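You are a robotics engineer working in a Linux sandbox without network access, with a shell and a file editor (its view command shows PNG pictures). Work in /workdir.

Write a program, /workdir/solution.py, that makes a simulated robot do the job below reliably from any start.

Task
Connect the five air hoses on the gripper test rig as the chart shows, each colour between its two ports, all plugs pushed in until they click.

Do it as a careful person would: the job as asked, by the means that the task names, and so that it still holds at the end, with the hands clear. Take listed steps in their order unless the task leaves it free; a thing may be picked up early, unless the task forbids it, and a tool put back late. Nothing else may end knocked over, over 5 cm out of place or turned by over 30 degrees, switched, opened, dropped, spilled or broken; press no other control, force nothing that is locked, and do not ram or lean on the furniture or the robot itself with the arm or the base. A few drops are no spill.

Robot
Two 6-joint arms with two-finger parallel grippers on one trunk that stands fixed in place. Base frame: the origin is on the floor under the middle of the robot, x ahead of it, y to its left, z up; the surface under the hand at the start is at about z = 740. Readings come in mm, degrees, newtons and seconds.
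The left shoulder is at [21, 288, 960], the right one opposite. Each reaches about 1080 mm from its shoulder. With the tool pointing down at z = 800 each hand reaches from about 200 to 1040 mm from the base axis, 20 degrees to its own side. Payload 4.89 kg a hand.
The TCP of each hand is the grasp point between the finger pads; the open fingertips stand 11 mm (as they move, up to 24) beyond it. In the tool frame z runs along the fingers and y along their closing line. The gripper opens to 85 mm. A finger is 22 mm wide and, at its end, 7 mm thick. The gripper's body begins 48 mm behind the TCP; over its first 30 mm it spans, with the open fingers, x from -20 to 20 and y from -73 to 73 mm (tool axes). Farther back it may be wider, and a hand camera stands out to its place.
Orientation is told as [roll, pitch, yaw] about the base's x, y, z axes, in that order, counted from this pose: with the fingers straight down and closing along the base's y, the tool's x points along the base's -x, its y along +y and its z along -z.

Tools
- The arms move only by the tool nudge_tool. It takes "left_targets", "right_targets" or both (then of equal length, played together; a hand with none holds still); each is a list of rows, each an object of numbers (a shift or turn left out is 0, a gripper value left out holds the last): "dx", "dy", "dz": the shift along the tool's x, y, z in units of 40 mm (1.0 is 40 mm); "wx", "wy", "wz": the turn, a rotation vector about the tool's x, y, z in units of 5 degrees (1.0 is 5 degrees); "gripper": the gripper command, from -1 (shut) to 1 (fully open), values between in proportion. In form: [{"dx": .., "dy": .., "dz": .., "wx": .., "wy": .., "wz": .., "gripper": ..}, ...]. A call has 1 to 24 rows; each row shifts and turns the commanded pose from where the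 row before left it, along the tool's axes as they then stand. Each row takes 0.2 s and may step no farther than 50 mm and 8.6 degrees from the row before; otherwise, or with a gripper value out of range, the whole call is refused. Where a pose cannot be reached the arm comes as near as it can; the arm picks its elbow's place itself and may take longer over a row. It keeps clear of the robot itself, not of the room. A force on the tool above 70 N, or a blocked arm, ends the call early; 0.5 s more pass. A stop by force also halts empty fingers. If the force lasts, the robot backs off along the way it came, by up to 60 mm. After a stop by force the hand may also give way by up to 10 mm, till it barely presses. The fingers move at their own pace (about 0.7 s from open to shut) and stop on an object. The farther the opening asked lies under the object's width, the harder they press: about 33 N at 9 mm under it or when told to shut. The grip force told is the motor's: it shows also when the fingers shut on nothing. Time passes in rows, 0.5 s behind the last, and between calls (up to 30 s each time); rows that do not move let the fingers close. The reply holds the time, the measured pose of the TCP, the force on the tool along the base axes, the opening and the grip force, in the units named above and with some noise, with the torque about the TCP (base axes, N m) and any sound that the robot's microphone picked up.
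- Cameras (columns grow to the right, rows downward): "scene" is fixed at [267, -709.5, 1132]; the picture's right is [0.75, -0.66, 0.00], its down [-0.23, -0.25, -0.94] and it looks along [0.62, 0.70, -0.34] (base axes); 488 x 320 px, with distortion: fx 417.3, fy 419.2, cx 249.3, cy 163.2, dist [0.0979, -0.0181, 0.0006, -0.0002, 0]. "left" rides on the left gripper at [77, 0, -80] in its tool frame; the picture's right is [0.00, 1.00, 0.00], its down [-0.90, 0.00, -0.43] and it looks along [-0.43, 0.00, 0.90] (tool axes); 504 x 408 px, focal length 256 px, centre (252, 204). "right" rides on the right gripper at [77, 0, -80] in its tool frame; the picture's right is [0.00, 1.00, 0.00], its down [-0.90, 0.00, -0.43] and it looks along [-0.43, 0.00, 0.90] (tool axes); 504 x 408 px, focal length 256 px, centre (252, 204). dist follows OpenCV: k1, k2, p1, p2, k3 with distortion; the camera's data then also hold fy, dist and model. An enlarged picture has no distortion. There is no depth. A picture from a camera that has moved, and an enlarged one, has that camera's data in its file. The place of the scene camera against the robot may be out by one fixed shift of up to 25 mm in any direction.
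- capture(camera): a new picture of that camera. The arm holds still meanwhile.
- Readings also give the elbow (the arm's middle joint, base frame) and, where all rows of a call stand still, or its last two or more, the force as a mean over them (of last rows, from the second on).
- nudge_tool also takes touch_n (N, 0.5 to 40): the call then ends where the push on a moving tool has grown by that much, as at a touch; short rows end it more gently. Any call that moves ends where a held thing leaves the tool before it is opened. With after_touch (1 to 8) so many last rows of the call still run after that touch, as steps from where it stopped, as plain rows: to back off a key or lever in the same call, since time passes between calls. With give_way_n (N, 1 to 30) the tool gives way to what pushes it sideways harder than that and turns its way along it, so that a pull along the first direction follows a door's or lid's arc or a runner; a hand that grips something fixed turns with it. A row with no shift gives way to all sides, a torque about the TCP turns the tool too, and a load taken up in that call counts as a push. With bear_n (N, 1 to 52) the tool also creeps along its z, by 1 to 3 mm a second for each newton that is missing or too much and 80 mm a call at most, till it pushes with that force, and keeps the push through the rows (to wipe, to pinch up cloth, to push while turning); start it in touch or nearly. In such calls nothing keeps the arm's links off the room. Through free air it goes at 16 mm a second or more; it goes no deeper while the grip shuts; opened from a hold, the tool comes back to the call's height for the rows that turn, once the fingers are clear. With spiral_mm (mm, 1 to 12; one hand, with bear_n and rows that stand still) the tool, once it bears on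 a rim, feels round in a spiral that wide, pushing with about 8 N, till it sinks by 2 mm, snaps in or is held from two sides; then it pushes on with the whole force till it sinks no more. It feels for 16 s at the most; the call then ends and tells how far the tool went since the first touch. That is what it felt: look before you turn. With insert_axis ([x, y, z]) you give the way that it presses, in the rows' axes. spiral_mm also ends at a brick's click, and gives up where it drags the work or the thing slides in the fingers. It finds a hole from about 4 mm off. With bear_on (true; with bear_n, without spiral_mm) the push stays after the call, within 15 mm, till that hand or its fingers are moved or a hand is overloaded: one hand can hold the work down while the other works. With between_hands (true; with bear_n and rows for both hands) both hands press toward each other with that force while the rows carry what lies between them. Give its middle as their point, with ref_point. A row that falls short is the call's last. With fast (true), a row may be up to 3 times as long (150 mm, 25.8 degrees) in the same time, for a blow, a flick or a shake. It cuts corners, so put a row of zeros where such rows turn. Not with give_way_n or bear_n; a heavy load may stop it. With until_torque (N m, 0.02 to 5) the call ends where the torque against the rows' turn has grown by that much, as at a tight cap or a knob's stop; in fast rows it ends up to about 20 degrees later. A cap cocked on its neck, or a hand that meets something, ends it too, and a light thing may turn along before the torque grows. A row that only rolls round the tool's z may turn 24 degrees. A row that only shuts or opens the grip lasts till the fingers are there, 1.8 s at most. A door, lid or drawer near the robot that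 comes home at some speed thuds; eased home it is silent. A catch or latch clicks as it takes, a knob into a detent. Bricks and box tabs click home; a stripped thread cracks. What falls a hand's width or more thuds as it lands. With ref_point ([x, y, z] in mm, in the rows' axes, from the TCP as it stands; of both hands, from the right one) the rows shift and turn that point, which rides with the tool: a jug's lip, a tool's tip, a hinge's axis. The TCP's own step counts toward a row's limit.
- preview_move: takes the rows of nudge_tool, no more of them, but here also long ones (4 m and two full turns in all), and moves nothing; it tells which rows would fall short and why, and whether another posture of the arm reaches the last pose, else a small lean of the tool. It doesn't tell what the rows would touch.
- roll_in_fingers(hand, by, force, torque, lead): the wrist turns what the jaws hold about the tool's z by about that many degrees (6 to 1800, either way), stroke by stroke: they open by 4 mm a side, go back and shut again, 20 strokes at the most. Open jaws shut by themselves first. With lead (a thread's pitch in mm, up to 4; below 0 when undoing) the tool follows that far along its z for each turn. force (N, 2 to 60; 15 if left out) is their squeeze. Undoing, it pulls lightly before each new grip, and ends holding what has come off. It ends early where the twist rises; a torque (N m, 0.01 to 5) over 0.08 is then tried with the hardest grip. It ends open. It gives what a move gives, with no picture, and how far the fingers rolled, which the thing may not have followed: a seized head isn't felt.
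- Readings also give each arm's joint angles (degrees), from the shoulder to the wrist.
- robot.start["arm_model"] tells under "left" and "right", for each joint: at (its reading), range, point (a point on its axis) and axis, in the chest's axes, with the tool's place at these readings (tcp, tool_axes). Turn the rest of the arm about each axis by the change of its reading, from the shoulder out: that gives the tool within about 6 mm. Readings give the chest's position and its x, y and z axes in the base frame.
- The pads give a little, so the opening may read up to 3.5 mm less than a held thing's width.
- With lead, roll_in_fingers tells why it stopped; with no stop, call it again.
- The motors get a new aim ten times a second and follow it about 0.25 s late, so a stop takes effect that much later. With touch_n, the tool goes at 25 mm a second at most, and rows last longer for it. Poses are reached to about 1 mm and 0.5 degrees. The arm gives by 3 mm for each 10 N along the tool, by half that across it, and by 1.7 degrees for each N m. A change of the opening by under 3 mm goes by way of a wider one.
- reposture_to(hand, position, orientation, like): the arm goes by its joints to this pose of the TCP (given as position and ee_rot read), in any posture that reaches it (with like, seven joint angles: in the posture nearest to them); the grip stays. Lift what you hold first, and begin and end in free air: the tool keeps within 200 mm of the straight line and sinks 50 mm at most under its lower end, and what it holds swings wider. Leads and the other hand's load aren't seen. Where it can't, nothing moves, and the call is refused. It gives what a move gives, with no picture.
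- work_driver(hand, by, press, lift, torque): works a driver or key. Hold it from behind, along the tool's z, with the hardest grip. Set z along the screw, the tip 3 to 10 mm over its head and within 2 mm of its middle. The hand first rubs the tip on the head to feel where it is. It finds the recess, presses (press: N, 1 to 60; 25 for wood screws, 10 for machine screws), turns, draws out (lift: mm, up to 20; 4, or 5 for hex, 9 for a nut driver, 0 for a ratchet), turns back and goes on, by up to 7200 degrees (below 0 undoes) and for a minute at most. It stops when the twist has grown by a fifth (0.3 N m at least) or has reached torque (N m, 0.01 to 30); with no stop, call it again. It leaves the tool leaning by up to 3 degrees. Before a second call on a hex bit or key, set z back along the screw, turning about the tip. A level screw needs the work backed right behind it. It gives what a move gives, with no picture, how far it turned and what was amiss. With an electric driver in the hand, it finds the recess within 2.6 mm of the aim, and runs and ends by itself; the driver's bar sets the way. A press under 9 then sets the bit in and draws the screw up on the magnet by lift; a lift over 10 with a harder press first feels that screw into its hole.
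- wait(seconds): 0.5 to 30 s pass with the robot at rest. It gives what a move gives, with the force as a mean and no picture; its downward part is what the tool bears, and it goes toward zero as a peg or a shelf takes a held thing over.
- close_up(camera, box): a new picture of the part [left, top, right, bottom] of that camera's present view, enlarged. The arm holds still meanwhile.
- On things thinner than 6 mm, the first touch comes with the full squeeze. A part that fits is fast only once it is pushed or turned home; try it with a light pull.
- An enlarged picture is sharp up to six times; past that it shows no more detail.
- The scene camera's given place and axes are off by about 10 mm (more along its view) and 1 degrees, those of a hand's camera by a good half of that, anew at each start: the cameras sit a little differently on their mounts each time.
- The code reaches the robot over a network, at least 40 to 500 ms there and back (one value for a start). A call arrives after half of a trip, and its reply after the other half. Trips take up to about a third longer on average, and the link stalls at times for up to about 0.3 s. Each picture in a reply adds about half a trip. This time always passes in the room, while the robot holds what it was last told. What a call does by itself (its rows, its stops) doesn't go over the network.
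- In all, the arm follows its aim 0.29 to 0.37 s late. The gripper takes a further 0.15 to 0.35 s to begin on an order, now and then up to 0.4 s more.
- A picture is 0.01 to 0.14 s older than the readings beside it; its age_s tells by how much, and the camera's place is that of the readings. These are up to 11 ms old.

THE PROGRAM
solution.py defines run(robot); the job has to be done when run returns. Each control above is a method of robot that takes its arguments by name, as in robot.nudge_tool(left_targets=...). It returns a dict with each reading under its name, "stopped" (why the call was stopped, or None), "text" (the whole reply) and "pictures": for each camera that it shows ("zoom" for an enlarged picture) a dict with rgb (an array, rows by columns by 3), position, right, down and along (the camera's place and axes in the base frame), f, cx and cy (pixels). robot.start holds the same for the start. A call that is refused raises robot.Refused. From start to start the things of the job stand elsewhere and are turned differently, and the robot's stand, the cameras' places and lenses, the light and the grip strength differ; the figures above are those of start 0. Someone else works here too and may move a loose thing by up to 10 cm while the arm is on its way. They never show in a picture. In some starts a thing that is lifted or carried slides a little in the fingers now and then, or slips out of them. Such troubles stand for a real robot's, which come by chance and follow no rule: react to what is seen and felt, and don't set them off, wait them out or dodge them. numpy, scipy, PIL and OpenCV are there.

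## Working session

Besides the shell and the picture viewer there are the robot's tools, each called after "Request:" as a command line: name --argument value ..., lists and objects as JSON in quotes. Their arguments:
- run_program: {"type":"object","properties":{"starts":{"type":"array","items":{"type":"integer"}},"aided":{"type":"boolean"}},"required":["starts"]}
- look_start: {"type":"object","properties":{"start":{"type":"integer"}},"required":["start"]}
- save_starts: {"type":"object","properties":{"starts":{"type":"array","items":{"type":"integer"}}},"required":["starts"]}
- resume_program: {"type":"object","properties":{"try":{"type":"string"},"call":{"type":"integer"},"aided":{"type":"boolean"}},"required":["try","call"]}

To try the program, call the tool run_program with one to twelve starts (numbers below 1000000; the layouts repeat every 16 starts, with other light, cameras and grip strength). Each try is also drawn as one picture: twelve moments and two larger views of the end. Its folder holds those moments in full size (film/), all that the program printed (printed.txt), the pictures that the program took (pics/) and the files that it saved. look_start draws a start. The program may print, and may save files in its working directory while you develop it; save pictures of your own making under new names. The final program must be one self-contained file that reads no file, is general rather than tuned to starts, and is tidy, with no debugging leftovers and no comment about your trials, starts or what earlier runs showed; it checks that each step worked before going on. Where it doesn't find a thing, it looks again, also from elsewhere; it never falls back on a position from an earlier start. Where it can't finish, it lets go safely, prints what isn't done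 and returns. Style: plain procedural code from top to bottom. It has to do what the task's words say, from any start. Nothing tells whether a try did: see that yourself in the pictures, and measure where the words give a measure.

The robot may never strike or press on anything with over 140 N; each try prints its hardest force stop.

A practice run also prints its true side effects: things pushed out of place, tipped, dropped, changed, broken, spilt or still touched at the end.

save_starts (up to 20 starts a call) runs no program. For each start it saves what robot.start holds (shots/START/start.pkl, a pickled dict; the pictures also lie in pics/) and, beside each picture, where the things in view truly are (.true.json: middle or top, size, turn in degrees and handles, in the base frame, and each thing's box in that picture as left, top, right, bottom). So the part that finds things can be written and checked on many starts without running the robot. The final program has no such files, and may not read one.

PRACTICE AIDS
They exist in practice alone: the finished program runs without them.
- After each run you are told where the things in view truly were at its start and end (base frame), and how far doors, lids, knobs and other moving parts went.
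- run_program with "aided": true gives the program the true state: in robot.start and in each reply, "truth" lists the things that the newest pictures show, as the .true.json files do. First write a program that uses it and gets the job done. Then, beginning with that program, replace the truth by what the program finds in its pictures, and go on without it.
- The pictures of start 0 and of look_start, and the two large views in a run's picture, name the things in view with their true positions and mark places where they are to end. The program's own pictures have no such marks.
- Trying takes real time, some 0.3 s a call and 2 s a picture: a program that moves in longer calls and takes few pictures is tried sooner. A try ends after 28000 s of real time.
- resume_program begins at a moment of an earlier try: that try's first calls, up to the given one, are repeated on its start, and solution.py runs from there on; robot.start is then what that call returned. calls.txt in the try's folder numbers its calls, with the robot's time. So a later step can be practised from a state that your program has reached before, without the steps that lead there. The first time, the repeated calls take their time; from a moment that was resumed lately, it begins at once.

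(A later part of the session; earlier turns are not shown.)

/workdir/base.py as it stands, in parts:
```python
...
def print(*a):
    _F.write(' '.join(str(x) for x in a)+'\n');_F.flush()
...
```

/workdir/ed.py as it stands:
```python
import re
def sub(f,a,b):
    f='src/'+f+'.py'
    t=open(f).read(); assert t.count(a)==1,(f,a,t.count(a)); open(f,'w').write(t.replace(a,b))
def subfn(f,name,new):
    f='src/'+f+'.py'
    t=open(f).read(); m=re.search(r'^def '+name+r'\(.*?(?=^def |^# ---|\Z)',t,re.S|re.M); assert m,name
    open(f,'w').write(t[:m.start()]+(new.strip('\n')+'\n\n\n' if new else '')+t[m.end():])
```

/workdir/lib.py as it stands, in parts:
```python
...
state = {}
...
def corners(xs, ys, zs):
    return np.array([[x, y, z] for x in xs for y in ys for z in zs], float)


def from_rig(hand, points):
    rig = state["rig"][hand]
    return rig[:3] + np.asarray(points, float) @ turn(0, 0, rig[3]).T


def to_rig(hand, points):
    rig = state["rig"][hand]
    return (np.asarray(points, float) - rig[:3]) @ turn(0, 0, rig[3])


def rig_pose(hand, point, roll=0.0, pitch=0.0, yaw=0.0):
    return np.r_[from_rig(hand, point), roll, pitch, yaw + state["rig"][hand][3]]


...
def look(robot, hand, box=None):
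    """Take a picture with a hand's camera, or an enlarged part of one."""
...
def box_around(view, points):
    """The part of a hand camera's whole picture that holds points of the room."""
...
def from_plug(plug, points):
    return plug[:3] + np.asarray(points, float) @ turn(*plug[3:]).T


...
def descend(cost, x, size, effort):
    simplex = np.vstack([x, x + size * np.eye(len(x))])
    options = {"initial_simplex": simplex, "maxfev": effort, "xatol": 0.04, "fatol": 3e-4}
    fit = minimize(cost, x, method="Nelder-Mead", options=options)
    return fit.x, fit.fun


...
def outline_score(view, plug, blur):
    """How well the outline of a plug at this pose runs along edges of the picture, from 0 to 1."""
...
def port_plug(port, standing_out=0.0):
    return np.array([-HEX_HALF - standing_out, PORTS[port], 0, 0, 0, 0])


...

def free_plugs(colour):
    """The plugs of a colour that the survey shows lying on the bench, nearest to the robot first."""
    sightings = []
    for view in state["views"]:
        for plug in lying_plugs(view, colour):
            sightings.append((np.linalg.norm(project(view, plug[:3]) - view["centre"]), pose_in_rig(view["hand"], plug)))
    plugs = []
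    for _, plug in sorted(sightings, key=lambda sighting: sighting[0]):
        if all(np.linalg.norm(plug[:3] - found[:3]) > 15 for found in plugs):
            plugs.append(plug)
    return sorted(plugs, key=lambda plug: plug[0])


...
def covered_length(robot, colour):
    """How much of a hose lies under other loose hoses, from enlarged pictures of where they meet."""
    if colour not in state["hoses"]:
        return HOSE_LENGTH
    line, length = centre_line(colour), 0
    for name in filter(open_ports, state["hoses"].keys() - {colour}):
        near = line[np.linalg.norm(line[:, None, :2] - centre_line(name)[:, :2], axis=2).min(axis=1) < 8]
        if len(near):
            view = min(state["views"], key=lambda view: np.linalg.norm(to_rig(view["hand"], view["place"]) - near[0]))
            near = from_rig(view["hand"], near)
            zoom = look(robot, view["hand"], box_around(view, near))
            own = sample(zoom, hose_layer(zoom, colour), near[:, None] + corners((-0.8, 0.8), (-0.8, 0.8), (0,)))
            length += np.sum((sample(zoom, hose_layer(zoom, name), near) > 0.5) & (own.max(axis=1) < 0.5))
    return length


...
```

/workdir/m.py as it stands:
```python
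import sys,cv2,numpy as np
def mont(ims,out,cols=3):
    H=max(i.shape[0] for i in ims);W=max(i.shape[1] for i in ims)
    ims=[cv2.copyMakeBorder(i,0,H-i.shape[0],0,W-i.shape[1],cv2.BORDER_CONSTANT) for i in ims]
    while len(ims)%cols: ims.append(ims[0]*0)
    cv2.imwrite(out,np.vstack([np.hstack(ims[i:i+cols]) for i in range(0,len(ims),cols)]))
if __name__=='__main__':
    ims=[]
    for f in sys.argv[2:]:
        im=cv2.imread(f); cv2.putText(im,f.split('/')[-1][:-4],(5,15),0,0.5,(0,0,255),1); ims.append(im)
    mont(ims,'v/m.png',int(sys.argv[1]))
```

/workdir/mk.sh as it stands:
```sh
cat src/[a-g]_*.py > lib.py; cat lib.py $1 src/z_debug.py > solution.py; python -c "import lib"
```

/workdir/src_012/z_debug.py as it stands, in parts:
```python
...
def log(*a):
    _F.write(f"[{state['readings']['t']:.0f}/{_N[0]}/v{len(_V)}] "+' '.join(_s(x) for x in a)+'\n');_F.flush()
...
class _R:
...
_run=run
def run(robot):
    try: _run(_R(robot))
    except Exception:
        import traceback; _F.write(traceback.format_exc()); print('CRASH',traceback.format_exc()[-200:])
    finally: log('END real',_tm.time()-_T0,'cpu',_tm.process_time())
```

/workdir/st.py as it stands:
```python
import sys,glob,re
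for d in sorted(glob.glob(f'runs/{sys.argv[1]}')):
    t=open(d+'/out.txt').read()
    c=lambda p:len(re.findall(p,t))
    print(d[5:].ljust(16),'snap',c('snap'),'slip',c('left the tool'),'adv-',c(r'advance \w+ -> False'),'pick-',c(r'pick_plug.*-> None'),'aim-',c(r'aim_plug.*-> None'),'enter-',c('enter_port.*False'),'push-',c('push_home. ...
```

```bash
cd /workdir && cut -c1-200 runs/014_start10/out.txt; python vw.py 014_start10
```

```text
[126/2/v2] choose_plug yellow -> None
[146/14/v8] choose_plug yellow -> None
[146/14/v8] plan_hose_grasp yellow -> (right [ 626.5 -340.4 763.9 0. 0. -5. ] 111.00 180 [ -35. -207. 0.] [-211.1 -205.4 -32.4])
[166/20/v8] . {'touch_n': 6} [-211.6 -205.5 -21.4] [-0.2 0. 1.4] stop
[177/24/v8] . {'touch_n': 5} [-158.9 -94.6 -18.1] [ 0.5 -1. 1. ] 
[182/24/v8] put_down right yellow [ -35. -207. 0.] 1.00 163.80 180 111.00 -> None op 2.80
[190/27/v8] fetch_by_hose yellow -> None
[190/27/v8] advance yellow -> False
[193/30/v10] choose_plug yellow -> (right [-188.8 8.3 -36.9 0. 0. 100.4])
[205/35/v12] look_closely right yellow [ 648.8 -126.7 748.1 0. 0. 100.4] -> [ 648.3 -126.3 748.1 0. 0. 99.8] op 60.30
[208/37/v12] . {'touch_n': 6} [-188.4 3.2 -19. ] [-0.3 -0.4 0.1] 
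[212/38/v12] pick_plug right yellow [-188.8 8.3 -36.9 0. 0. 100.4] -> ([-189.3 8.6 -36.9 0. 0. 99.8] 0) op 17.70
[219/41/v13] held_plug yellow [ 697.4 -202.5 826.2 0. -10.1 0. ] -> ([ 703.7 -202.8 807.7 -0.2 -0.6 0.3] 0.53)
[219/41/v13] aim_plug right yellow VALVE 5 -> [ 801.4 -202.9 803.2 0. -10. -0. ] op 17.70
[224/44/v13] . {'touch_n': 7} [-30.8 -67.9 17.8] [-3.1 -0.7 1.3] 
[227/44/v13] enter_port right [ 801.4 -202.9 803.2 0. -10. -0. ] -> True op 17.70
[227/45/v13] ! (heard: snap) [ 819.4 -202.8 802.4] [ 0.1 -9.7 0. ]
[227/45/v13] . {'touch_n': 17} [-18.2 -67.8 17.4] [ 1.9 0.6 -1.1] stop
[229/45/v13] push_home right [ 801.4 -202.9 803.2 0. -10. -0. ] -> True op 17.70
[235/48/v13] advance yellow -> True
[239/51/v15] END real 218.37 cpu 20.57
[(0, 'survey', 1), (1, 'survey', 2), (2, 'survey', 5), (3, 'survey', 6), (4, 'survey', 9), (5, 'survey', 10), (6, 'survey', 13), (7, 'survey', 14), (8, 'survey', 29), (9, 'survey', 30), (10, 'look_closely', 33), (11, 'look_closely', 35), (12, 'aim_plug', 41), (13, 'survey', 50), (14, 'survey', 51)]
```

View /workdir/runs/014_start10/film.png

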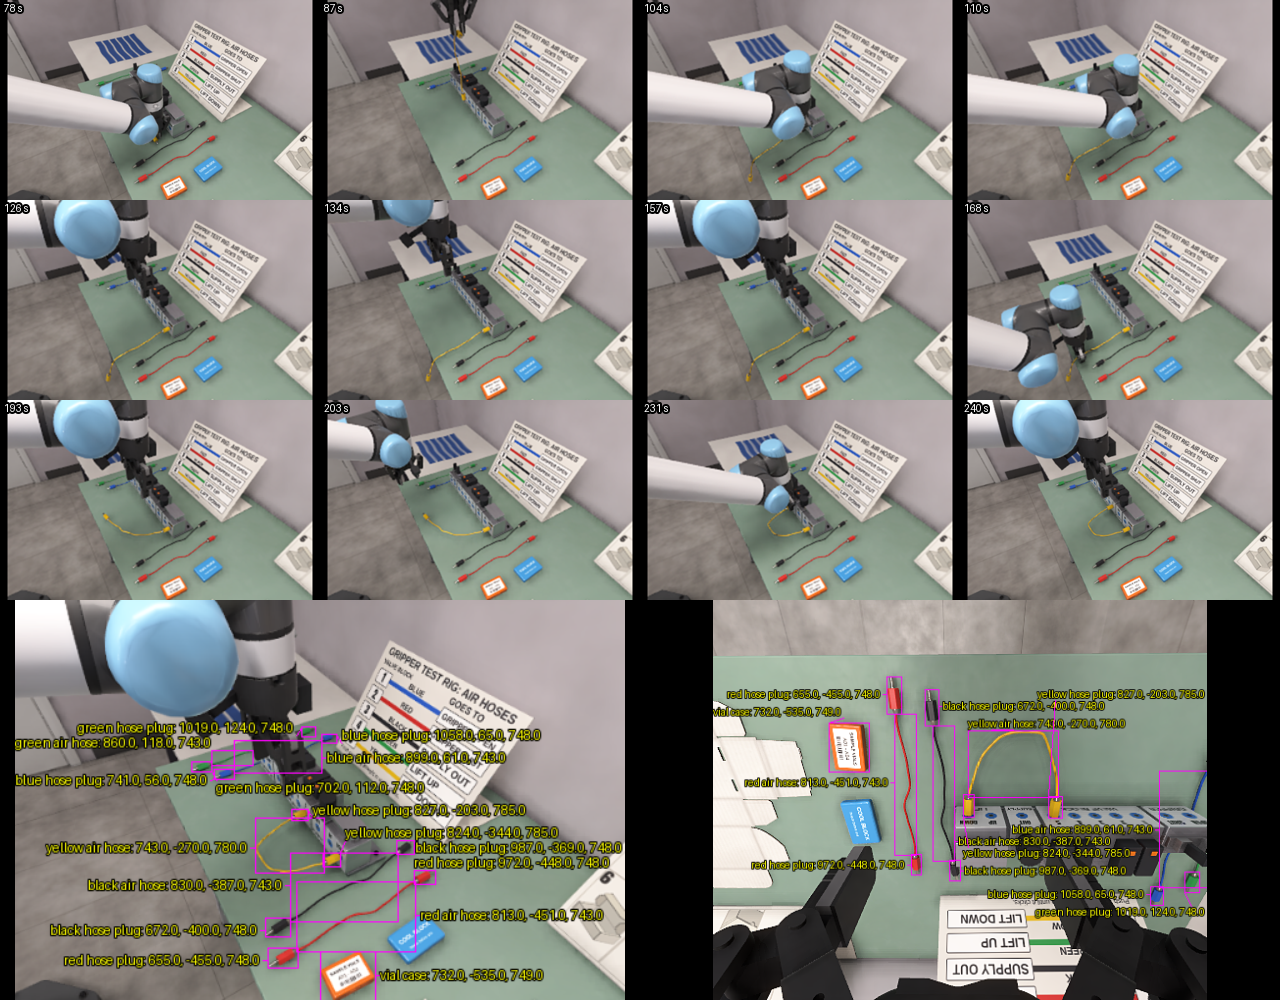

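```bash
cd /workdir && python - <<'E'
from ed import *
sub('e_plan','def free_plugs(colour):','''def zoom_on(robot, points):
    """An enlarged picture of points of the rig's frame, from the surveying hand that is nearer to them."""
    view = min(state["views"][-2:], key=lambda view: np.linalg.norm(to_rig(view["hand"], view["place"]) - points[0]))
    return look(robot, view["hand"], box_around(view, from_rig(view["hand"], points)))


def seat_gap(view, port):
    """How far an enlarged picture shows a plug to stand out of a port from its seat."""
    def cost(x, blur):
        plug = rig_pose(view["hand"], port_plug(port, x[0])[:3] + [0, x[1], 0], 10 * x[2], 0, 2 * x[3])
        return -outline_score(view, plug, blur)

    starts = sorted(itertools.product(range(-3, 14), (-1, 0, 1), (-2, 0, 2), (0,)), key=lambda x: cost(x, 3.0))
    fits = [descend(lambda x: cost(x, 1.5), np.array(start, float), 0.6, 150) for start in starts[:5]]
    return min(fits, key=lambda fit: fit[1])[0][0]


def free_plugs(colour):''')
sub('e_plan','''            view = min(state["views"], key=lambda view: np.linalg.norm(to_rig(view["hand"], view["place"]) - near[0]))
            near = from_rig(view["hand"], near)
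            zoom = look(robot, view["hand"], box_around(view, near))
''','''            zoom = zoom_on(robot, near)
            near = from_rig(zoom["hand"], near)
''')
sub('z_debug','''    try: _run(_R(robot))
''','''    try:
        robot=_R(robot); _run(robot)
        for port in state['seated']:
            v=zoom_on(robot,from_plug(port_plug(port),corners((-35,18),(-12,12),(-10,10)))); log('gap',port,v['hand'],seat_gap(v,port))
''')
E
sh mk.sh
```

```text
(no output)
```

Request:
run_program --starts '[10,11,13,1,2,4,6,8,12,9]' --aided true

```text
start 10: the program ran to its end; ended at 718 s after 318 calls; force stops 0; side effects: none; picture: runs/015_start10/film.png
truly, at the start (base frame, mm): blue air hose middle [899.0, 61.0, 743.0]; blue hose plug middle [741.0, 56.0, 748.0], turned 133.0 degrees; blue hose plug middle [1058.0, 65.0, 748.0], turned 110.0 degrees; red air hose middle [813.0, -451.0, 743.0]; red hose plug middle [655.0, -455.0, 748.0], turned 112.0 degrees; red hose plug middle [972.0, -448.0, 748.0], turned 116.0 degrees; black air hose middle [830.0, -387.0, 743.0]; black hose plug middle [672.0, -400.0, 748.0], turned 137.0 degrees; black hose plug middle [987.0, -369.0, 748.0], turned 139.0 degrees; green air hose middle [860.0, 118.0, 743.0]; green hose plug middle [702.0, 112.0, 748.0], turned 117.0 degrees; green hose plug middle [1019.0, 124.0, 748.0], turned 109.0 degrees; yellow air hose middle [790.0, -179.0, 743.0]; yellow hose plug middle [807.0, -22.0, 748.0], turned 8.0 degrees; yellow hose plug middle [773.0, -337.0, 748.0], turned 35.0 degrees; vial case middle [732.0, -535.0, 749.0], turned -4.0 degrees
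truly, at the end (base frame, mm): blue air hose middle [744.0, -29.0, 764.0]; blue hose plug middle [827.0, -67.0, 785.0], turned -69.0 degrees; blue hose plug middle [827.0, 19.0, 785.0], turned -169.0 degrees; red air hose middle [745.0, -66.0, 762.0]; red hose plug middle [827.0, -19.0, 785.0], turned -40.0 degrees; red hose plug middle [827.0, -101.0, 785.0], turned -171.0 degrees; black air hose middle [747.0, -197.0, 764.0]; black hose plug middle [827.0, -135.0, 785.0], turned 37.0 degrees; black hose plug middle [827.0, -255.0, 785.0], turned -139.0 degrees; green air hose middle [749.0, -243.0, 765.0]; green hose plug middle [827.0, -306.0, 785.0], turned 81.0 degrees; green hose plug middle [827.0, -169.0, 785.0], turned 132.0 degrees; yellow air hose middle [750.0, -279.0, 764.0]; yellow hose plug middle [827.0, -203.0, 785.0], turned -29.0 degrees; yellow hose plug middle [827.0, -344.0, 785.0], turned 47.0 degrees; vial case middle [732.0, -535.0, 749.0], turned -4.0 degrees
truly, parts that move: white mailer left front ear turns from 90 (shut) to 0 (open) degrees: -0 at the start, -0 to -0 on the way, -0 at the end; white mailer left inner wall turns from 90 (shut) to 0 (open) degrees: 0 at the start, 0 to 0 on the way, 0 at the end

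start 11: the program ran to its end; ended at 703 s after 328 calls; force stops 0; side effects: none; picture: runs/015_start11/film.png
truly, at the start (base frame, mm): blue air hose middle [929.0, 146.0, 743.0]; blue hose plug middle [771.0, 127.0, 748.0], turned 138.0 degrees; blue hose plug middle [1086.0, 164.0, 748.0], turned 115.0 degrees; red air hose middle [924.0, -431.0, 743.0]; red hose plug middle [770.0, -393.0, 748.0], turned 97.0 degrees; red hose plug middle [1078.0, -469.0, 748.0], turned 101.0 degrees; black air hose middle [824.0, -356.0, 743.0]; black hose plug middle [666.0, -343.0, 748.0], turned 111.0 degrees; black hose plug middle [982.0, -369.0, 748.0], turned 103.0 degrees; green air hose middle [845.0, 116.0, 743.0]; green hose plug middle [687.0, 107.0, 748.0], turned 119.0 degrees; green hose plug middle [1004.0, 125.0, 748.0], turned 111.0 degrees; yellow air hose middle [791.0, -127.0, 743.0]; yellow hose plug middle [801.0, 31.0, 748.0], turned 10.0 degrees; yellow hose plug middle [781.0, -286.0, 748.0], turned 37.0 degrees
truly, at the end (base frame, mm): blue air hose middle [744.0, 20.0, 765.0]; blue hose plug middle [827.0, -17.0, 785.0], turned -19.0 degrees; blue hose plug middle [827.0, 69.0, 785.0], turned -159.0 degrees; red air hose middle [745.0, -17.0, 763.0]; red hose plug middle [827.0, 31.0, 785.0], turned 19.0 degrees; red hose plug middle [827.0, -51.0, 785.0], turned -98.0 degrees; black air hose middle [747.0, -147.0, 764.0]; black hose plug middle [827.0, -85.0, 785.0], turned 88.0 degrees; black hose plug middle [827.0, -205.0, 785.0], turned 99.0 degrees; green air hose middle [749.0, -194.0, 766.0]; green hose plug middle [827.0, -256.0, 785.0], turned -104.0 degrees; green hose plug middle [827.0, -119.0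, 785.0], turned -152.0 degrees; yellow air hose middle [750.0, -229.0, 764.0]; yellow hose plug middle [827.0, -154.0, 785.0], turned -53.0 degrees; yellow hose plug middle [827.0, -294.0, 785.0], turned 91.0 degrees; vial case middle [732.0, -486.0, 749.0], turned -4.0 degrees
truly, parts that move: white mailer left front ear turns from 90 (shut) to 0 (open) degrees: -0 at the start, -0 to -0 on the way, -0 at the end

start 13: the program ran to its end; ended at 737 s after 319 calls; force stops 0; side effects: none; picture: runs/015_start13/film.png
truly, at the start (base frame, mm): blue air hose middle [931.0, 143.0, 743.0]; blue hose plug middle [780.0, 96.0, 748.0], turned -146.0 degrees; blue hose plug middle [1082.0, 191.0, 748.0], turned 172.0 degrees; red air hose middle [931.0, -384.0, 744.0]; red hose plug middle [772.0, -397.0, 748.0], turned 2.0 degrees; red hose plug middle [1089.0, -371.0, 748.0], turned -123.0 degrees; black air hose middle [815.0, -384.0, 743.0]; black hose plug middle [656.0, -383.0, 748.0], turned 93.0 degrees; black hose plug middle [972.0, -376.0, 748.0], turned 6.0 degrees; green air hose middle [852.0, 168.0, 743.0]; green hose plug middle [694.0, 160.0, 748.0], turned 125.0 degrees; green hose plug middle [1010.0, 176.0, 748.0], turned -178.0 degrees; yellow air hose middle [729.0, -126.0, 743.0]; yellow hose plug middle [771.0, 27.0, 748.0], turned -1.0 degrees; yellow hose plug middle [687.0, -279.0, 748.0], turned 25.0 degrees; vial case middle [732.0, -486.0, 749.0], turned -4.0 degrees
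truly, at the end (base frame, mm): blue air hose middle [745.0, 22.0, 763.0]; blue hose plug middle [827.0, 69.0, 785.0], turned -90.0 degrees; blue hose plug middle [827.0, -17.0, 785.0], turned -157.0 degrees; red air hose middle [743.0, -12.0, 766.0]; red hose plug middle [827.0, 31.0, 785.0], turned 89.0 degrees; red hose plug middle [827.0, -51.0, 785.0], turned 109.0 degrees; black air hose middle [746.0, -149.0, 765.0]; black hose plug middle [827.0, -85.0, 785.0], turned -90.0 degrees; black hose plug middle [827.0, -205.0, 785.0], turned 170.0 degrees; green air hose middle [748.0, -193.0, 766.0]; green hose plug middle [827.0, -256.0, 785.0], turned -136.0 degrees; green hose plug middle [827.0, -119.0, 785.0], turned -108.0 degrees; yellow air hose middle [749.0, -230.0, 764.0]; yellow hose plug middle [827.0, -153.0, 785.0], turned -90.0 degrees; yellow hose plug middle [827.0, -294.0, 785.0], turned -95.0 degrees; vial case middle [732.0, -486.0, 749.0], turned -4.0 degrees
truly, parts that move: white mailer left front ear turns from 90 (shut) to 0 (open) degrees: -0 at the start, -0 to -0 on the way, -0 at the end; white mailer left inner wall turns from 90 (shut) to 0 (open) degrees: 0 at the start, 0 to 0 on the way, 0 at the end

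start 1: the program ran to its end; ended at 702 s after 325 calls; force stops 0; side effects: none; picture: runs/015_start1/film.png
truly, at the start (base frame, mm): blue air hose middle [806.0, 124.0, 743.0]; blue hose plug middle [648.0, 123.0, 748.0], turned 132.0 degrees; blue hose plug middle [965.0, 126.0, 748.0], turned 109.0 degrees; red air hose middle [892.0, -441.0, 743.0]; red hose plug middle [734.0, -430.0, 748.0], turned 107.0 degrees; red hose plug middle [1050.0, -452.0, 748.0], turned 111.0 degrees; black air hose middle [835.0, -336.0, 743.0]; black hose plug middle [677.0, -346.0, 748.0], turned 142.0 degrees; black hose plug middle [992.0, -314.0, 748.0], turned 162.0 degrees; green air hose middle [892.0, 178.0, 743.0]; green hose plug middle [733.0, 174.0, 748.0], turned 117.0 degrees; green hose plug middle [1050.0, 181.0, 748.0], turned 108.0 degrees; yellow air hose middle [761.0, -63.0, 743.0]; yellow hose plug middle [743.0, 95.0, 748.0], turned 20.0 degrees; yellow hose plug middle [778.0, -220.0, 748.0], turned 47.0 degrees; vial case middle [732.0, -486.0, 749.0], turned -4.0 degrees
truly, at the end (base frame, mm): blue air hose middle [745.0, 22.0, 763.0]; blue hose plug middle [827.0, 69.0, 785.0], turned -1.0 degrees; blue hose plug middle [827.0, -17.0, 785.0], turned -116.0 degrees; red air hose middle [745.0, -15.0, 763.0]; red hose plug middle [827.0, 31.0, 785.0], turned 76.0 degrees; red hose plug middle [827.0, -51.0, 785.0], turned -88.0 degrees; black air hose middle [746.0, -149.0, 765.0]; black hose plug middle [827.0, -85.0, 785.0], turned -86.0 degrees; black hose plug middle [827.0, -205.0, 785.0], turned 61.0 degrees; green air hose middle [748.0, -194.0, 766.0]; green hose plug middle [827.0, -256.0, 785.0],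 turned 72.0 degrees; green hose plug middle [827.0, -120.0, 785.0], turned 99.0 degrees; yellow air hose middle [750.0, -230.0, 764.0]; yellow hose plug middle [827.0, -154.0, 785.0], turned -78.0 degrees; yellow hose plug middle [827.0, -294.0, 785.0], turned 91.0 degrees; vial case middle [732.0, -486.0, 749.0], turned -4.0 degrees
truly, parts that move: white mailer left front ear turns from 90 (shut) to 0 (open) degrees: -0 at the start, -0 to -0 on the way, -0 at the end; white mailer left inner wall turns from 90 (shut) to 0 (open) degrees: 0 at the start, 0 to 0 on the way, 0 at the end

start 2: the program ran to its end; ended at 658 s after 333 calls; force stops 0; side effects: none; picture: runs/015_start2/film.png
truly, at the start (base frame, mm): blue air hose middle [825.0, 132.0, 743.0]; blue hose plug middle [667.0, 136.0, 748.0], turned 130.0 degrees; blue hose plug middle [984.0, 127.0, 748.0], turned 107.0 degrees; red air hose middle [854.0, -440.0, 743.0]; red hose plug middle [697.0, -419.0, 748.0], turned 138.0 degrees; red hose plug middle [1009.0, -472.0, 748.0], turned 122.0 degrees; black air hose middle [862.0, -346.0, 743.0]; black hose plug middle [703.0, -349.0, 748.0], turned 117.0 degrees; black hose plug middle [1020.0, -342.0, 748.0], turned 109.0 degrees; green air hose middle [827.0, 175.0, 743.0]; green hose plug middle [669.0, 187.0, 748.0], turned 111.0 degrees; green hose plug middle [985.0, 164.0, 748.0], turned 103.0 degrees; yellow air hose middle [715.0, -125.0, 743.0]; yellow hose plug middle [725.0, 34.0, 748.0], turned 10.0 degrees; yellow hose plug middle [704.0, -283.0, 748.0], turned 37.0 degrees; vial case middle [732.0, -486.0, 749.0], turned -4.0 degrees
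truly, at the end (base frame, mm): blue air hose middle [744.0, 21.0, 764.0]; blue hose plug middle [827.0, -17.0, 785.0], turned 54.0 degrees; blue hose plug middle [828.0, 69.0, 785.0], turned -118.0 degrees; red air hose middle [745.0, -16.0, 762.0]; red hose plug middle [827.0, 31.0, 785.0], turned 81.0 degrees; red hose plug middle [827.0, -52.0, 785.0], turned 108.0 degrees; black air hose middle [746.0, -148.0, 767.0]; black hose plug middle [827.0, -85.0, 785.0], turned 87.0 degrees; black hose plug middle [827.0, -205.0, 785.0], turned 124.0 degrees; green air hose middle [747.0, -194.0, 769.0]; green hose plug middle [827.0, -256.0, 785.0], turned 175.0 degrees; green hose plug middle [827.0, -119.0, 785.0], turned 65.0 degrees; yellow air hose middle [748.0, -228.0, 768.0]; yellow hose plug middle [827.0, -153.0, 785.0], turned -55.0 degrees; yellow hose plug middle [827.0, -294.0, 785.0], turned -95.0 degrees; vial case middle [731.0, -486.0, 749.0], turned -4.0 degrees
truly, parts that move: white mailer left front ear turns from 90 (shut) to 0 (open) degrees: -0 at the start, -0 to -0 on the way, -0 at the end

start 4: the program ran to its end; ended at 854 s after 351 calls; force stops 0; side effects: none; picture: runs/015_start4/film.png
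truly, at the start (base frame, mm): blue air hose middle [807.0, 134.0, 743.0]; blue hose plug middle [649.0, 122.0, 748.0], turned 136.0 degrees; blue hose plug middle [965.0, 145.0, 748.0], turned 113.0 degrees; red air hose middle [851.0, -423.0, 743.0]; red hose plug middle [693.0, -408.0, 748.0], turned 106.0 degrees; red hose plug middle [1009.0, -438.0, 748.0], turned 110.0 degrees; black air hose middle [809.0, -337.0, 743.0]; black hose plug middle [652.0, -320.0, 748.0], turned 109.0 degrees; black hose plug middle [967.0, -354.0, 748.0], turned 101.0 degrees; green air hose middle [837.0, 186.0, 743.0]; green hose plug middle [679.0, 174.0, 748.0], turned 120.0 degrees; green hose plug middle [995.0, 199.0, 748.0], turned 112.0 degrees; yellow air hose middle [734.0, -77.0, 743.0]; yellow hose plug middle [775.0, 76.0, 748.0], turned -1.0 degrees; yellow hose plug middle [693.0, -230.0, 748.0], turned 26.0 degrees; vial case middle [732.0, -486.0, 749.0], turned -4.0 degrees
truly, at the end (base frame, mm): blue air hose middle [744.0, 20.0, 766.0]; blue hose plug middle [827.0, -17.0, 785.0], turned -15.0 degrees; blue hose plug middle [827.0, 69.0, 785.0], turned -10.0 degrees; red air hose middle [745.0, -17.0, 762.0]; red hose plug middle [827.0, 31.0, 785.0], turned -89.0 degrees; red hose plug middle [827.0, -52.0, 785.0], turned -91.0 degrees; black air hose middle [745.0, -149.0, 768.0]; black hose plug middle [827.0, -85.0, 785.0], turned 133.0 degrees; black hose plug middle [827.0, -205.0, 785.0], turned -168.0 degrees; green air hose middle [748.0, -193.0, 766.0]; green hose plug middle [827.0, -256.0, 785.0], turned -114.0 degrees; green hose plug middle [827.0, -119.0, 785.0], turned 95.0 degrees; yellow air hose middle [750.0, -229.0, 764.0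]; yellow hose plug middle [827.0, -153.0, 785.0], turned -20.0 degrees; yellow hose plug middle [827.0, -294.0, 785.0], turned -13.0 degrees; vial case middle [732.0, -486.0, 749.0], turned -4.0 degrees
truly, parts that move: white mailer left front ear turns from 90 (shut) to 0 (open) degrees: -0 at the start, -0 to -0 on the way, -0 at the end

start 6: the program ran to its end; ended at 711 s after 317 calls; force stops 0; side effects: none; picture: runs/015_start6/film.png
truly, at the start (base frame, mm): blue air hose middle [858.0, 123.0, 743.0]; blue hose plug middle [701.0, 103.0, 748.0], turned 139.0 degrees; blue hose plug middle [1015.0, 143.0, 748.0], turned 116.0 degrees; red air hose middle [804.0, -433.0, 743.0]; red hose plug middle [645.0, -424.0, 748.0], turned 108.0 degrees; red hose plug middle [962.0, -442.0, 748.0], turned 112.0 degrees; black air hose middle [831.0, -359.0, 743.0]; black hose plug middle [674.0, -339.0, 748.0], turned 108.0 degrees; black hose plug middle [988.0, -379.0, 748.0], turned 100.0 degrees; green air hose middle [850.0, 188.0, 743.0]; green hose plug middle [691.0, 181.0, 748.0], turned 118.0 degrees; green hose plug middle [1008.0, 195.0, 748.0], turned 110.0 degrees; yellow air hose middle [740.0, -133.0, 743.0]; yellow hose plug middle [799.0, 14.0, 748.0], turned -8.0 degrees; yellow hose plug middle [680.0, -280.0, 748.0], turned 19.0 degrees; vial case middle [732.0, -485.0, 749.0], turned -4.0 degrees
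truly, at the end (base frame, mm): blue air hose middle [745.0, 22.0, 763.0]; blue hose plug middle [827.0, 69.0, 785.0], turned -23.0 degrees; blue hose plug middle [827.0, -17.0, 785.0], turned 84.0 degrees; red air hose middle [745.0, -15.0, 762.0]; red hose plug middle [827.0, 31.0, 785.0], turned 98.0 degrees; red hose plug middle [827.0, -51.0, 785.0], turned -122.0 degrees; black air hose middle [746.0, -148.0, 765.0]; black hose plug middle [827.0, -85.0, 785.0], turned -70.0 degrees; black hose plug middle [827.0, -205.0, 785.0], turned -89.0 degrees; green air hose middle [749.0, -193.0, 765.0]; green hose plug middle [827.0, -256.0, 785.0], turned -25.0 degrees; green hose plug middle [827.0, -119.0, 785.0], turned 129.0 degrees; yellow air hose middle [750.0, -228.0, 763.0]; yellow hose plug middle [827.0, -153.0, 785.0], turned -60.0 degrees; yellow hose plug middle [827.0, -294.0, 785.0], turned 104.0 degrees; vial case middle [732.0, -485.0, 749.0], turned -4.0 degrees
truly, parts that move: white mailer left front ear turns from 90 (shut) to 0 (open) degrees: -0 at the start, -0 to -0 on the way, -0 at the end

start 8: the program ran to its end; ended at 704 s after 344 calls; force stops 0; side effects: none; picture: runs/015_start8/film.png
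truly, at the start (base frame, mm): blue air hose middle [854.0, 137.0, 743.0]; blue hose plug middle [696.0, 134.0, 748.0], turned 133.0 degrees; blue hose plug middle [1013.0, 139.0, 748.0], turned 109.0 degrees; red air hose middle [875.0, -459.0, 743.0]; red hose plug middle [721.0, -424.0, 748.0], turned 94.0 degrees; red hose plug middle [1029.0, -498.0, 748.0], turned 92.0 degrees; black air hose middle [818.0, -351.0, 743.0]; black hose plug middle [660.0, -330.0, 748.0], turned 108.0 degrees; black hose plug middle [975.0, -371.0, 748.0], turned 100.0 degrees; green air hose middle [817.0, 193.0, 743.0]; green hose plug middle [658.0, 201.0, 748.0], turned 113.0 degrees; green hose plug middle [975.0, 185.0, 748.0], turned 104.0 degrees; yellow air hose middle [762.0, -139.0, 743.0]; yellow hose plug middle [739.0, 17.0, 748.0], turned 22.0 degrees; yellow hose plug middle [784.0, -296.0, 748.0], turned 49.0 degrees; vial case middle [732.0, -485.0, 749.0], turned -4.0 degrees
truly, at the end (base frame, mm): blue air hose middle [744.0, 20.0, 765.0]; blue hose plug middle [827.0, -17.0, 785.0], turned -63.0 degrees; blue hose plug middle [827.0, 69.0, 785.0], turned 104.0 degrees; red air hose middle [745.0, -16.0, 763.0]; red hose plug middle [827.0, 31.0, 785.0], turned -129.0 degrees; red hose plug middle [827.0, -51.0, 785.0], turned 170.0 degrees; black air hose middle [746.0, -148.0, 765.0]; black hose plug middle [827.0, -85.0, 785.0], turned -4.0 degrees; black hose plug middle [827.0, -205.0, 785.0], turned -67.0 degrees; green air hose middle [749.0, -193.0, 765.0]; green hose plug middle [827.0, -256.0, 785.0], turned -174.0 degrees; green hose plug middle [827.0, -119.0, 785.0], turned 106.0 degrees; yellow air hose middle [751.0, -230.0, 763.0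]; yellow hose plug middle [827.0, -294.0, 785.0], turned -68.0 degrees; yellow hose plug middle [827.0, -153.0, 785.0], turned 89.0 degrees; vial case middle [732.0, -485.0, 749.0], turned -4.0 degrees
truly, parts that move: white mailer left front ear turns from 90 (shut) to 0 (open) degrees: -0 at the start, -0 to -0 on the way, -0 at the end

start 12: the program ran to its end; ended at 682 s after 333 calls; force stops 0; side effects: none; picture: runs/015_start12/film.png
truly, at the start (base frame, mm): blue air hose middle [916.0, 184.0, 743.0]; blue hose plug middle [758.0, 199.0, 748.0], turned 127.0 degrees; blue hose plug middle [1074.0, 187.0, 748.0], turned 136.0 degrees; red air hose middle [806.0, -436.0, 743.0]; red hose plug middle [650.0, -407.0, 748.0], turned 100.0 degrees; red hose plug middle [962.0, -465.0, 748.0], turned 105.0 degrees; black air hose middle [874.0, -354.0, 743.0]; black hose plug middle [716.0, -345.0, 748.0], turned 112.0 degrees; black hose plug middle [1032.0, -363.0, 748.0], turned 104.0 degrees; green air hose middle [807.0, 155.0, 743.0]; green hose plug middle [649.0, 157.0, 748.0], turned 129.0 degrees; green hose plug middle [966.0, 153.0, 748.0], turned 117.0 degrees; yellow air hose middle [753.0, -64.0, 743.0]; yellow hose plug middle [778.0, 92.0, 748.0], turned 5.0 degrees; yellow hose plug middle [729.0, -221.0, 748.0], turned 32.0 degrees; vial case middle [732.0, -486.0, 749.0], turned -4.0 degrees
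truly, at the end (base frame, mm): blue air hose middle [745.0, 21.0, 763.0]; blue hose plug middle [827.0, 69.0, 785.0], turned -99.0 degrees; blue hose plug middle [827.0, -17.0, 785.0], turned -35.0 degrees; red air hose middle [745.0, -16.0, 763.0]; red hose plug middle [827.0, 31.0, 785.0], turned 102.0 degrees; red hose plug middle [827.0, -52.0, 785.0], turned -97.0 degrees; black air hose middle [746.0, -148.0, 765.0]; black hose plug middle [827.0, -85.0, 785.0], turned 113.0 degrees; black hose plug middle [827.0, -205.0, 785.0], turned -99.0 degrees; green air hose middle [749.0, -194.0, 766.0]; green hose plug middle [827.0, -256.0, 785.0], turned -115.0 degrees; green hose plug middle [827.0, -119.0, 785.0], turned -110.0 degrees; yellow air hose middle [750.0, -229.0, 764.0]; yellow hose plug middle [827.0, -153.0, 785.0], turned -77.0 degrees; yellow hose plug middle [827.0, -294.0, 785.0], turned 168.0 degrees; vial case middle [732.0, -486.0, 749.0], turned -4.0 degrees
truly, parts that move: white mailer left front ear turns from 90 (shut) to 0 (open) degrees: -0 at the start, -0 to -0 on the way, -0 at the end

start 9: the program ran to its end; ended at 721 s after 331 calls; force stops 0; side effects: none; picture: runs/015_start9/film.png
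truly, at the start (base frame, mm): blue air hose middle [895.0, 124.0, 743.0]; blue hose plug middle [737.0, 135.0, 748.0], turned 128.0 degrees; blue hose plug middle [1053.0, 113.0, 748.0], turned 104.0 degrees; red air hose middle [834.0, -413.0, 743.0]; red hose plug middle [676.0, -406.0, 748.0], turned 109.0 degrees; red hose plug middle [993.0, -419.0, 748.0], turned 113.0 degrees; black air hose middle [852.0, -341.0, 743.0]; black hose plug middle [695.0, -363.0, 748.0], turned 123.0 degrees; black hose plug middle [1009.0, -319.0, 748.0], turned 115.0 degrees; green air hose middle [816.0, 169.0, 743.0]; green hose plug middle [660.0, 141.0, 748.0], turned 125.0 degrees; green hose plug middle [972.0, 197.0, 748.0], turned 117.0 degrees; yellow air hose middle [692.0, -125.0, 743.0]; yellow hose plug middle [658.0, 30.0, 748.0], turned 26.0 degrees; yellow hose plug middle [726.0, -279.0, 748.0], turned 53.0 degrees; vial case middle [732.0, -485.0, 749.0], turned -4.0 degrees
truly, at the end (base frame, mm): blue air hose middle [744.0, 20.0, 765.0]; blue hose plug middle [827.0, 69.0, 785.0], turned -91.0 degrees; blue hose plug middle [827.0, -17.0, 785.0], turned -90.0 degrees; red air hose middle [745.0, -16.0, 763.0]; red hose plug middle [827.0, 31.0, 785.0], turned -88.0 degrees; red hose plug middle [827.0, -51.0, 785.0], turned -85.0 degrees; black air hose middle [746.0, -148.0, 765.0]; black hose plug middle [827.0, -85.0, 785.0], turned -74.0 degrees; black hose plug middle [827.0, -205.0, 785.0], turned 96.0 degrees; green air hose middle [748.0, -194.0, 767.0]; green hose plug middle [827.0, -256.0, 785.0], turned -105.0 degrees; green hose plug middle [827.0, -119.0, 785.0], turned 145.0 degrees; yellow air hose middle [749.0, -228.0, 766.0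]; yellow hose plug middle [827.0, -153.0, 785.0], turned 87.0 degrees; yellow hose plug middle [827.0, -294.0, 785.0], turned -152.0 degrees; vial case middle [732.0, -485.0, 749.0], turned -4.0 degrees
truly, parts that move: white mailer left front ear turns from 90 (shut) to 0 (open) degrees: -0 at the start, -0 to -0 on the way, -0 at the end
```

```bash
cd /workdir && python st.py '015*' | cut -c1-150; for d in runs/015*; do echo $d $(grep "] gap" $d/out.txt | awk '{print substr($(NF-1),1,1) $NF}'); done; ls runs/015_start4; grep -vE "touch_n|held_plug|enter_port|snap|push_home" runs/015_start4/out.txt | grep -B7 -A3 "advance.*False" | cut -c1-220
```

```text
015_start1       snap 10 slip 0 adv- 1 pick- 0 aim- 0 enter- 0 push- 0 spiral 0 hose 0 again 0 other set() [693/325/v78] END real 9 
015_start10      snap 10 slip 0 adv- 1 pick- 0 aim- 0 enter- 0 push- 0 spiral 0 hose 0 again 0 other set() [708/318/v78] END real 9 
015_start11      snap 10 slip 0 adv- 1 pick- 0 aim- 0 enter- 0 push- 0 spiral 0 hose 0 again 0 other set() [693/328/v78] END real 9 
015_start12      snap 10 slip 0 adv- 1 pick- 0 aim- 0 enter- 0 push- 0 spiral 0 hose 0 again 0 other set() [675/333/v78] END real 9 
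015_start13      snap 10 slip 0 adv- 1 pick- 0 aim- 0 enter- 0 push- 0 spiral 1 hose 0 again 0 other {'the right tool went since the first touch: [#, 
015_start2       snap 10 slip 0 adv- 1 pick- 0 aim- 0 enter- 0 push- 0 spiral 0 hose 0 again 0 other set() [651/333/v78] END real 8 
015_start4       snap 10 slip 0 adv- 2 pick- 0 aim- 1 enter- 0 push- 0 spiral 2 hose 0 again 0 other {'the right tool went since the first touch: [#, 
015_start6       snap 10 slip 0 adv- 1 pick- 0 aim- 0 enter- 0 push- 0 spiral 0 hose 0 again 0 other set() [700/317/v78] END real 9 
015_start8       snap 10 slip 0 adv- 1 pick- 0 aim- 0 enter- 0 push- 0 spiral 2 hose 0 again 0 other {'the right tool went since the first touch: [#, 
015_start9       snap 10 slip 0 adv- 1 pick- 0 aim- 0 enter- 0 push- 0 spiral 0 hose 0 again 0 other set() [710/331/v78] END real 9 
runs/015_start1 r0.11 r0.12 r0.00 l0.35 l0.08 l0.29 l0.51 r-0.07 l-0.24 l0.13
runs/015_start10 r-0.38 r0.27 r-0.34 r0.08 l0.27 l0.38 l0.24 r-0.19 l0.57 l0.27
runs/015_start11 r-0.60 r-0.24 r-0.73 r-0.32 l-0.08 l0.03 l-0.26 r-0.42 l0.12 l-0.06
runs/015_start12 r1.33 r1.17 r1.21 r1.15 l-0.25 l-0.11 l-0.12 r1.17 l-0.71 l-0.13
runs/015_start13 r1.01 r0.60 r0.39 r0.48 l-0.09 l0.42 l0.36 l0.27 l0.27 r0.40
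runs/015_start2 r0.31 r0.35 r0.17 r0.13 l0.06 l0.05 l-0.38 r0.14 l0.03 l-0.08
runs/015_start4 r0.07 r0.41 r0.01 r0.10 l-0.01 l0.41 l0.33 r0.06 l0.30 l-0.46
runs/015_start6 r1.03 r1.09 r1.12 r0.96 l0.36 l0.74 l0.49 r0.91 l0.57 l0.64
runs/015_start8 r-0.23 r0.09 r-0.20 l0.05 l-0.42 l-0.18 l0.21 r-0.14 l-0.01 l-0.40
runs/015_start9 r0.55 r0.71 r0.34 r0.56 l-0.11 l0.03 l-0.02 r0.73 l-0.74 l-0.19
calls.txt
film
film.png
out.txt
pics
printed.txt
solution.py
views.pkl
[203/96/v24] plan_landing right green (VALVE 4 LIFT UP) -> (3.12 LIFT UP [-168. 110. 0.] 1.00) op 85.40
[203/96/v24] choose_plug green -> (left [-153.9 258.5 -36.9 0. 0. -175.9])
[219/101/v26] look_closely left green [ 683.6 173.6 747.9 0. 0. -175.9] -> [683.4 174.5 747.9 0. 0. 183.3] op 60.20
[229/105/v26] pick_plug left green [-153.9 258.5 -36.9 0. 0. -175.9] -> ([-154.1 259.4 -36.9 0. 0. -176.6] 0) op 17.50
[229/105/v26] plan_landing left green (VALVE 4) -> (73.24 None [-168. 140. 0.] 1) op 17.50
[256/111/v26] hang_and_lay left [-154.1 259.4 -36.9 0. 0. -176.6] [-168. 140. 0.] 1 -> True op 17.50
[262/113/v26] put_down left green [-168. 140. 0.] -1 310 0 -> None op 17.50
[271/116/v26] advance green -> False
[275/119/v28] covered_length green -> 0
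[275/119/v28] plan_landing left green (VALVE 4) -> (73.24 None [-168. 140. 0.] 1) op 85.30
[275/119/v28] plan_landing left green (VALVE 4) -> (73.24 None [-168. 140. 0.] 1) op 85.30
--
[529/220/v48] choose_plug black -> (right [-180.9 -235.9 -36.9 0. 0. 174. ])
[546/225/v50] look_closely right black [ 655.5 -321.4 747.6 0. 0. 174. ] -> [ 656.9 -320.7 747.6 0. 0. -186.5] op 60.20
[554/228/v50] pick_plug right black [-180.9 -235.9 -36.9 0. 0. 174. ] -> ([-179.5 -235.2 -36.9 0. 0. 173.6] 0) op 17.40
[554/228/v50] plan_landing right black (VALVE 3 SUPPLY OUT) -> (3.00 VALVE 3 [-168. -280. 0.] -1.00) op 17.40
[580/234/v50] hang_and_lay right [-179.5 -235.2 -36.9 0. 0. 173.6] [-168. -280. 0.] -1.00 -> True op 16.80
[584/236/v51] aim_plug right black VALVE 3 -> None op 15.80
[595/238/v51] put_down right black [-168. -280. 0.] 1.00 310 0 -> None op 15.80
[603/241/v51] advance black -> False
[606/244/v53] covered_length black -> 0
[606/244/v53] plan_landing right black (VALVE 3 SUPPLY OUT) -> (3.00 VALVE 3 [-168. -280. 0.] -1.00) op 85.20
[606/244/v53] choose_plug black -> (right [-175.7 12.3 -36.9 0. 0. 88.7])
```

```bash
cd /workdir && cat > st2.py <<'E'
import sys,glob,re,numpy as np
np.set_printoptions(suppress=True,precision=1,linewidth=200)
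X={}
for d in sorted(glob.glob(f'runs/{sys.argv[1]}')):
    t=open(d+'/out.txt').read(); n={}
    for m in re.finditer(r'choose_plug (\w+) -> \((\w+) \[([^\]]*)\]\)|advance (\w+) -> True',t):
        if m[4]: n[m[4]]=n.get(m[4],0)+1
        elif n.get(m[1])==1: X.setdefault(m[1],[]).append((m[2][0],)+tuple(int(float(x)) for x in np.array(m[3].split())[[0,1,5]]))
    mv=[round(np.linalg.norm(np.array(a.split(),float)[:2]-np.array(b.split(),float)[:2])) for a,b in re.findall(r'look_closely \w+ \w+ \[([^\]]*)\] -> \[([^\]]*)\]',t)]
    print(d[5:],'moved',[m for m in mv if m>4],'sure',min(map(float,re.findall(r'held_plug.*\] ([\d.]+)\)',t))),'cov',re.findall(r'covered_length (\w+) -> ([1-9]\d*)',t),'op',sorted(set(re.findall(r'pick_plug.*op (\d+)',t))))
for c in X: print(c,X[c])
E
python st2.py '015*'
```

```text
015_start1 moved [] sure 0.48 cov [] op ['17']
015_start10 moved [] sure 0.44 cov [] op ['17']
015_start11 moved [] sure 0.47 cov [] op ['17']
015_start12 moved [] sure 0.48 cov [] op ['17']
015_start13 moved [] sure 0.5 cov [('red', '4'), ('black', '9'), ('red', '2'), ('black', '11')] op ['17']
015_start2 moved [] sure 0.48 cov [] op ['17']
015_start4 moved [] sure 0.52 cov [] op ['17']
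015_start6 moved [] sure 0.5 cov [] op ['17']
015_start8 moved [] sure 0.5 cov [] op ['17', '18']
015_start9 moved [] sure 0.47 cov [] op ['17']
yellow [('r', -172, 13, 100), ('r', -188, 5, 105), ('r', -168, 14, 99), ('r', -164, 16, 96), ('r', -170, 17, 102), ('r', -152, 17, 89), ('r', -166, 14, 98), ('r', -161, 17, 96), ('r', -171, 13, 100), ('r', -188, 6, 105)]
green [('r', -171, 51, 100), ('r', -194, 39, 108), ('r', -175, 49, 101), ('r', -177, 49, 102), ('r', -180, 49, 102), ('r', -171, 51, 98), ('r', -173, 50, 100), ('r', -183, 45, 104), ('r', -176, 48, 100), ('r', -173, 49, 99)]
red [('r', -180, -104, -105), ('r', -179, -104, -105), ('r', -179, -106, -105), ('r', -182, -103, -105), ('r', -190, -93, -107), ('r', -179, -103, -105), ('r', -181, -106, -106), ('r', -182, -103, -105), ('r', -175, -106, -103), ('r', -177, -105, -103)]
black [('r', -186, -218, -106), ('r', -180, -220, -106), ('r', -185, -217, -108), ('r', -182, -217, -105), ('r', -178, -221, -104), ('r', -180, -219, -105), ('r', -198, -212, -110), ('r', -177, -222, -104), ('r', -181, -220, -104), ('r', -181, -220, -106)]
blue [('r', -171, -57, -89), ('l', -153, 260, 72), ('l', -160, 261, 75), ('r', -166, -60, -90), ('r', -164, -60, -87), ('l', -158, 262, 73), ('l', -160, 261, 75), ('r', -163, -54, -83), ('l', -161, 262, 74), ('r', -169, -70, -90)]
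```

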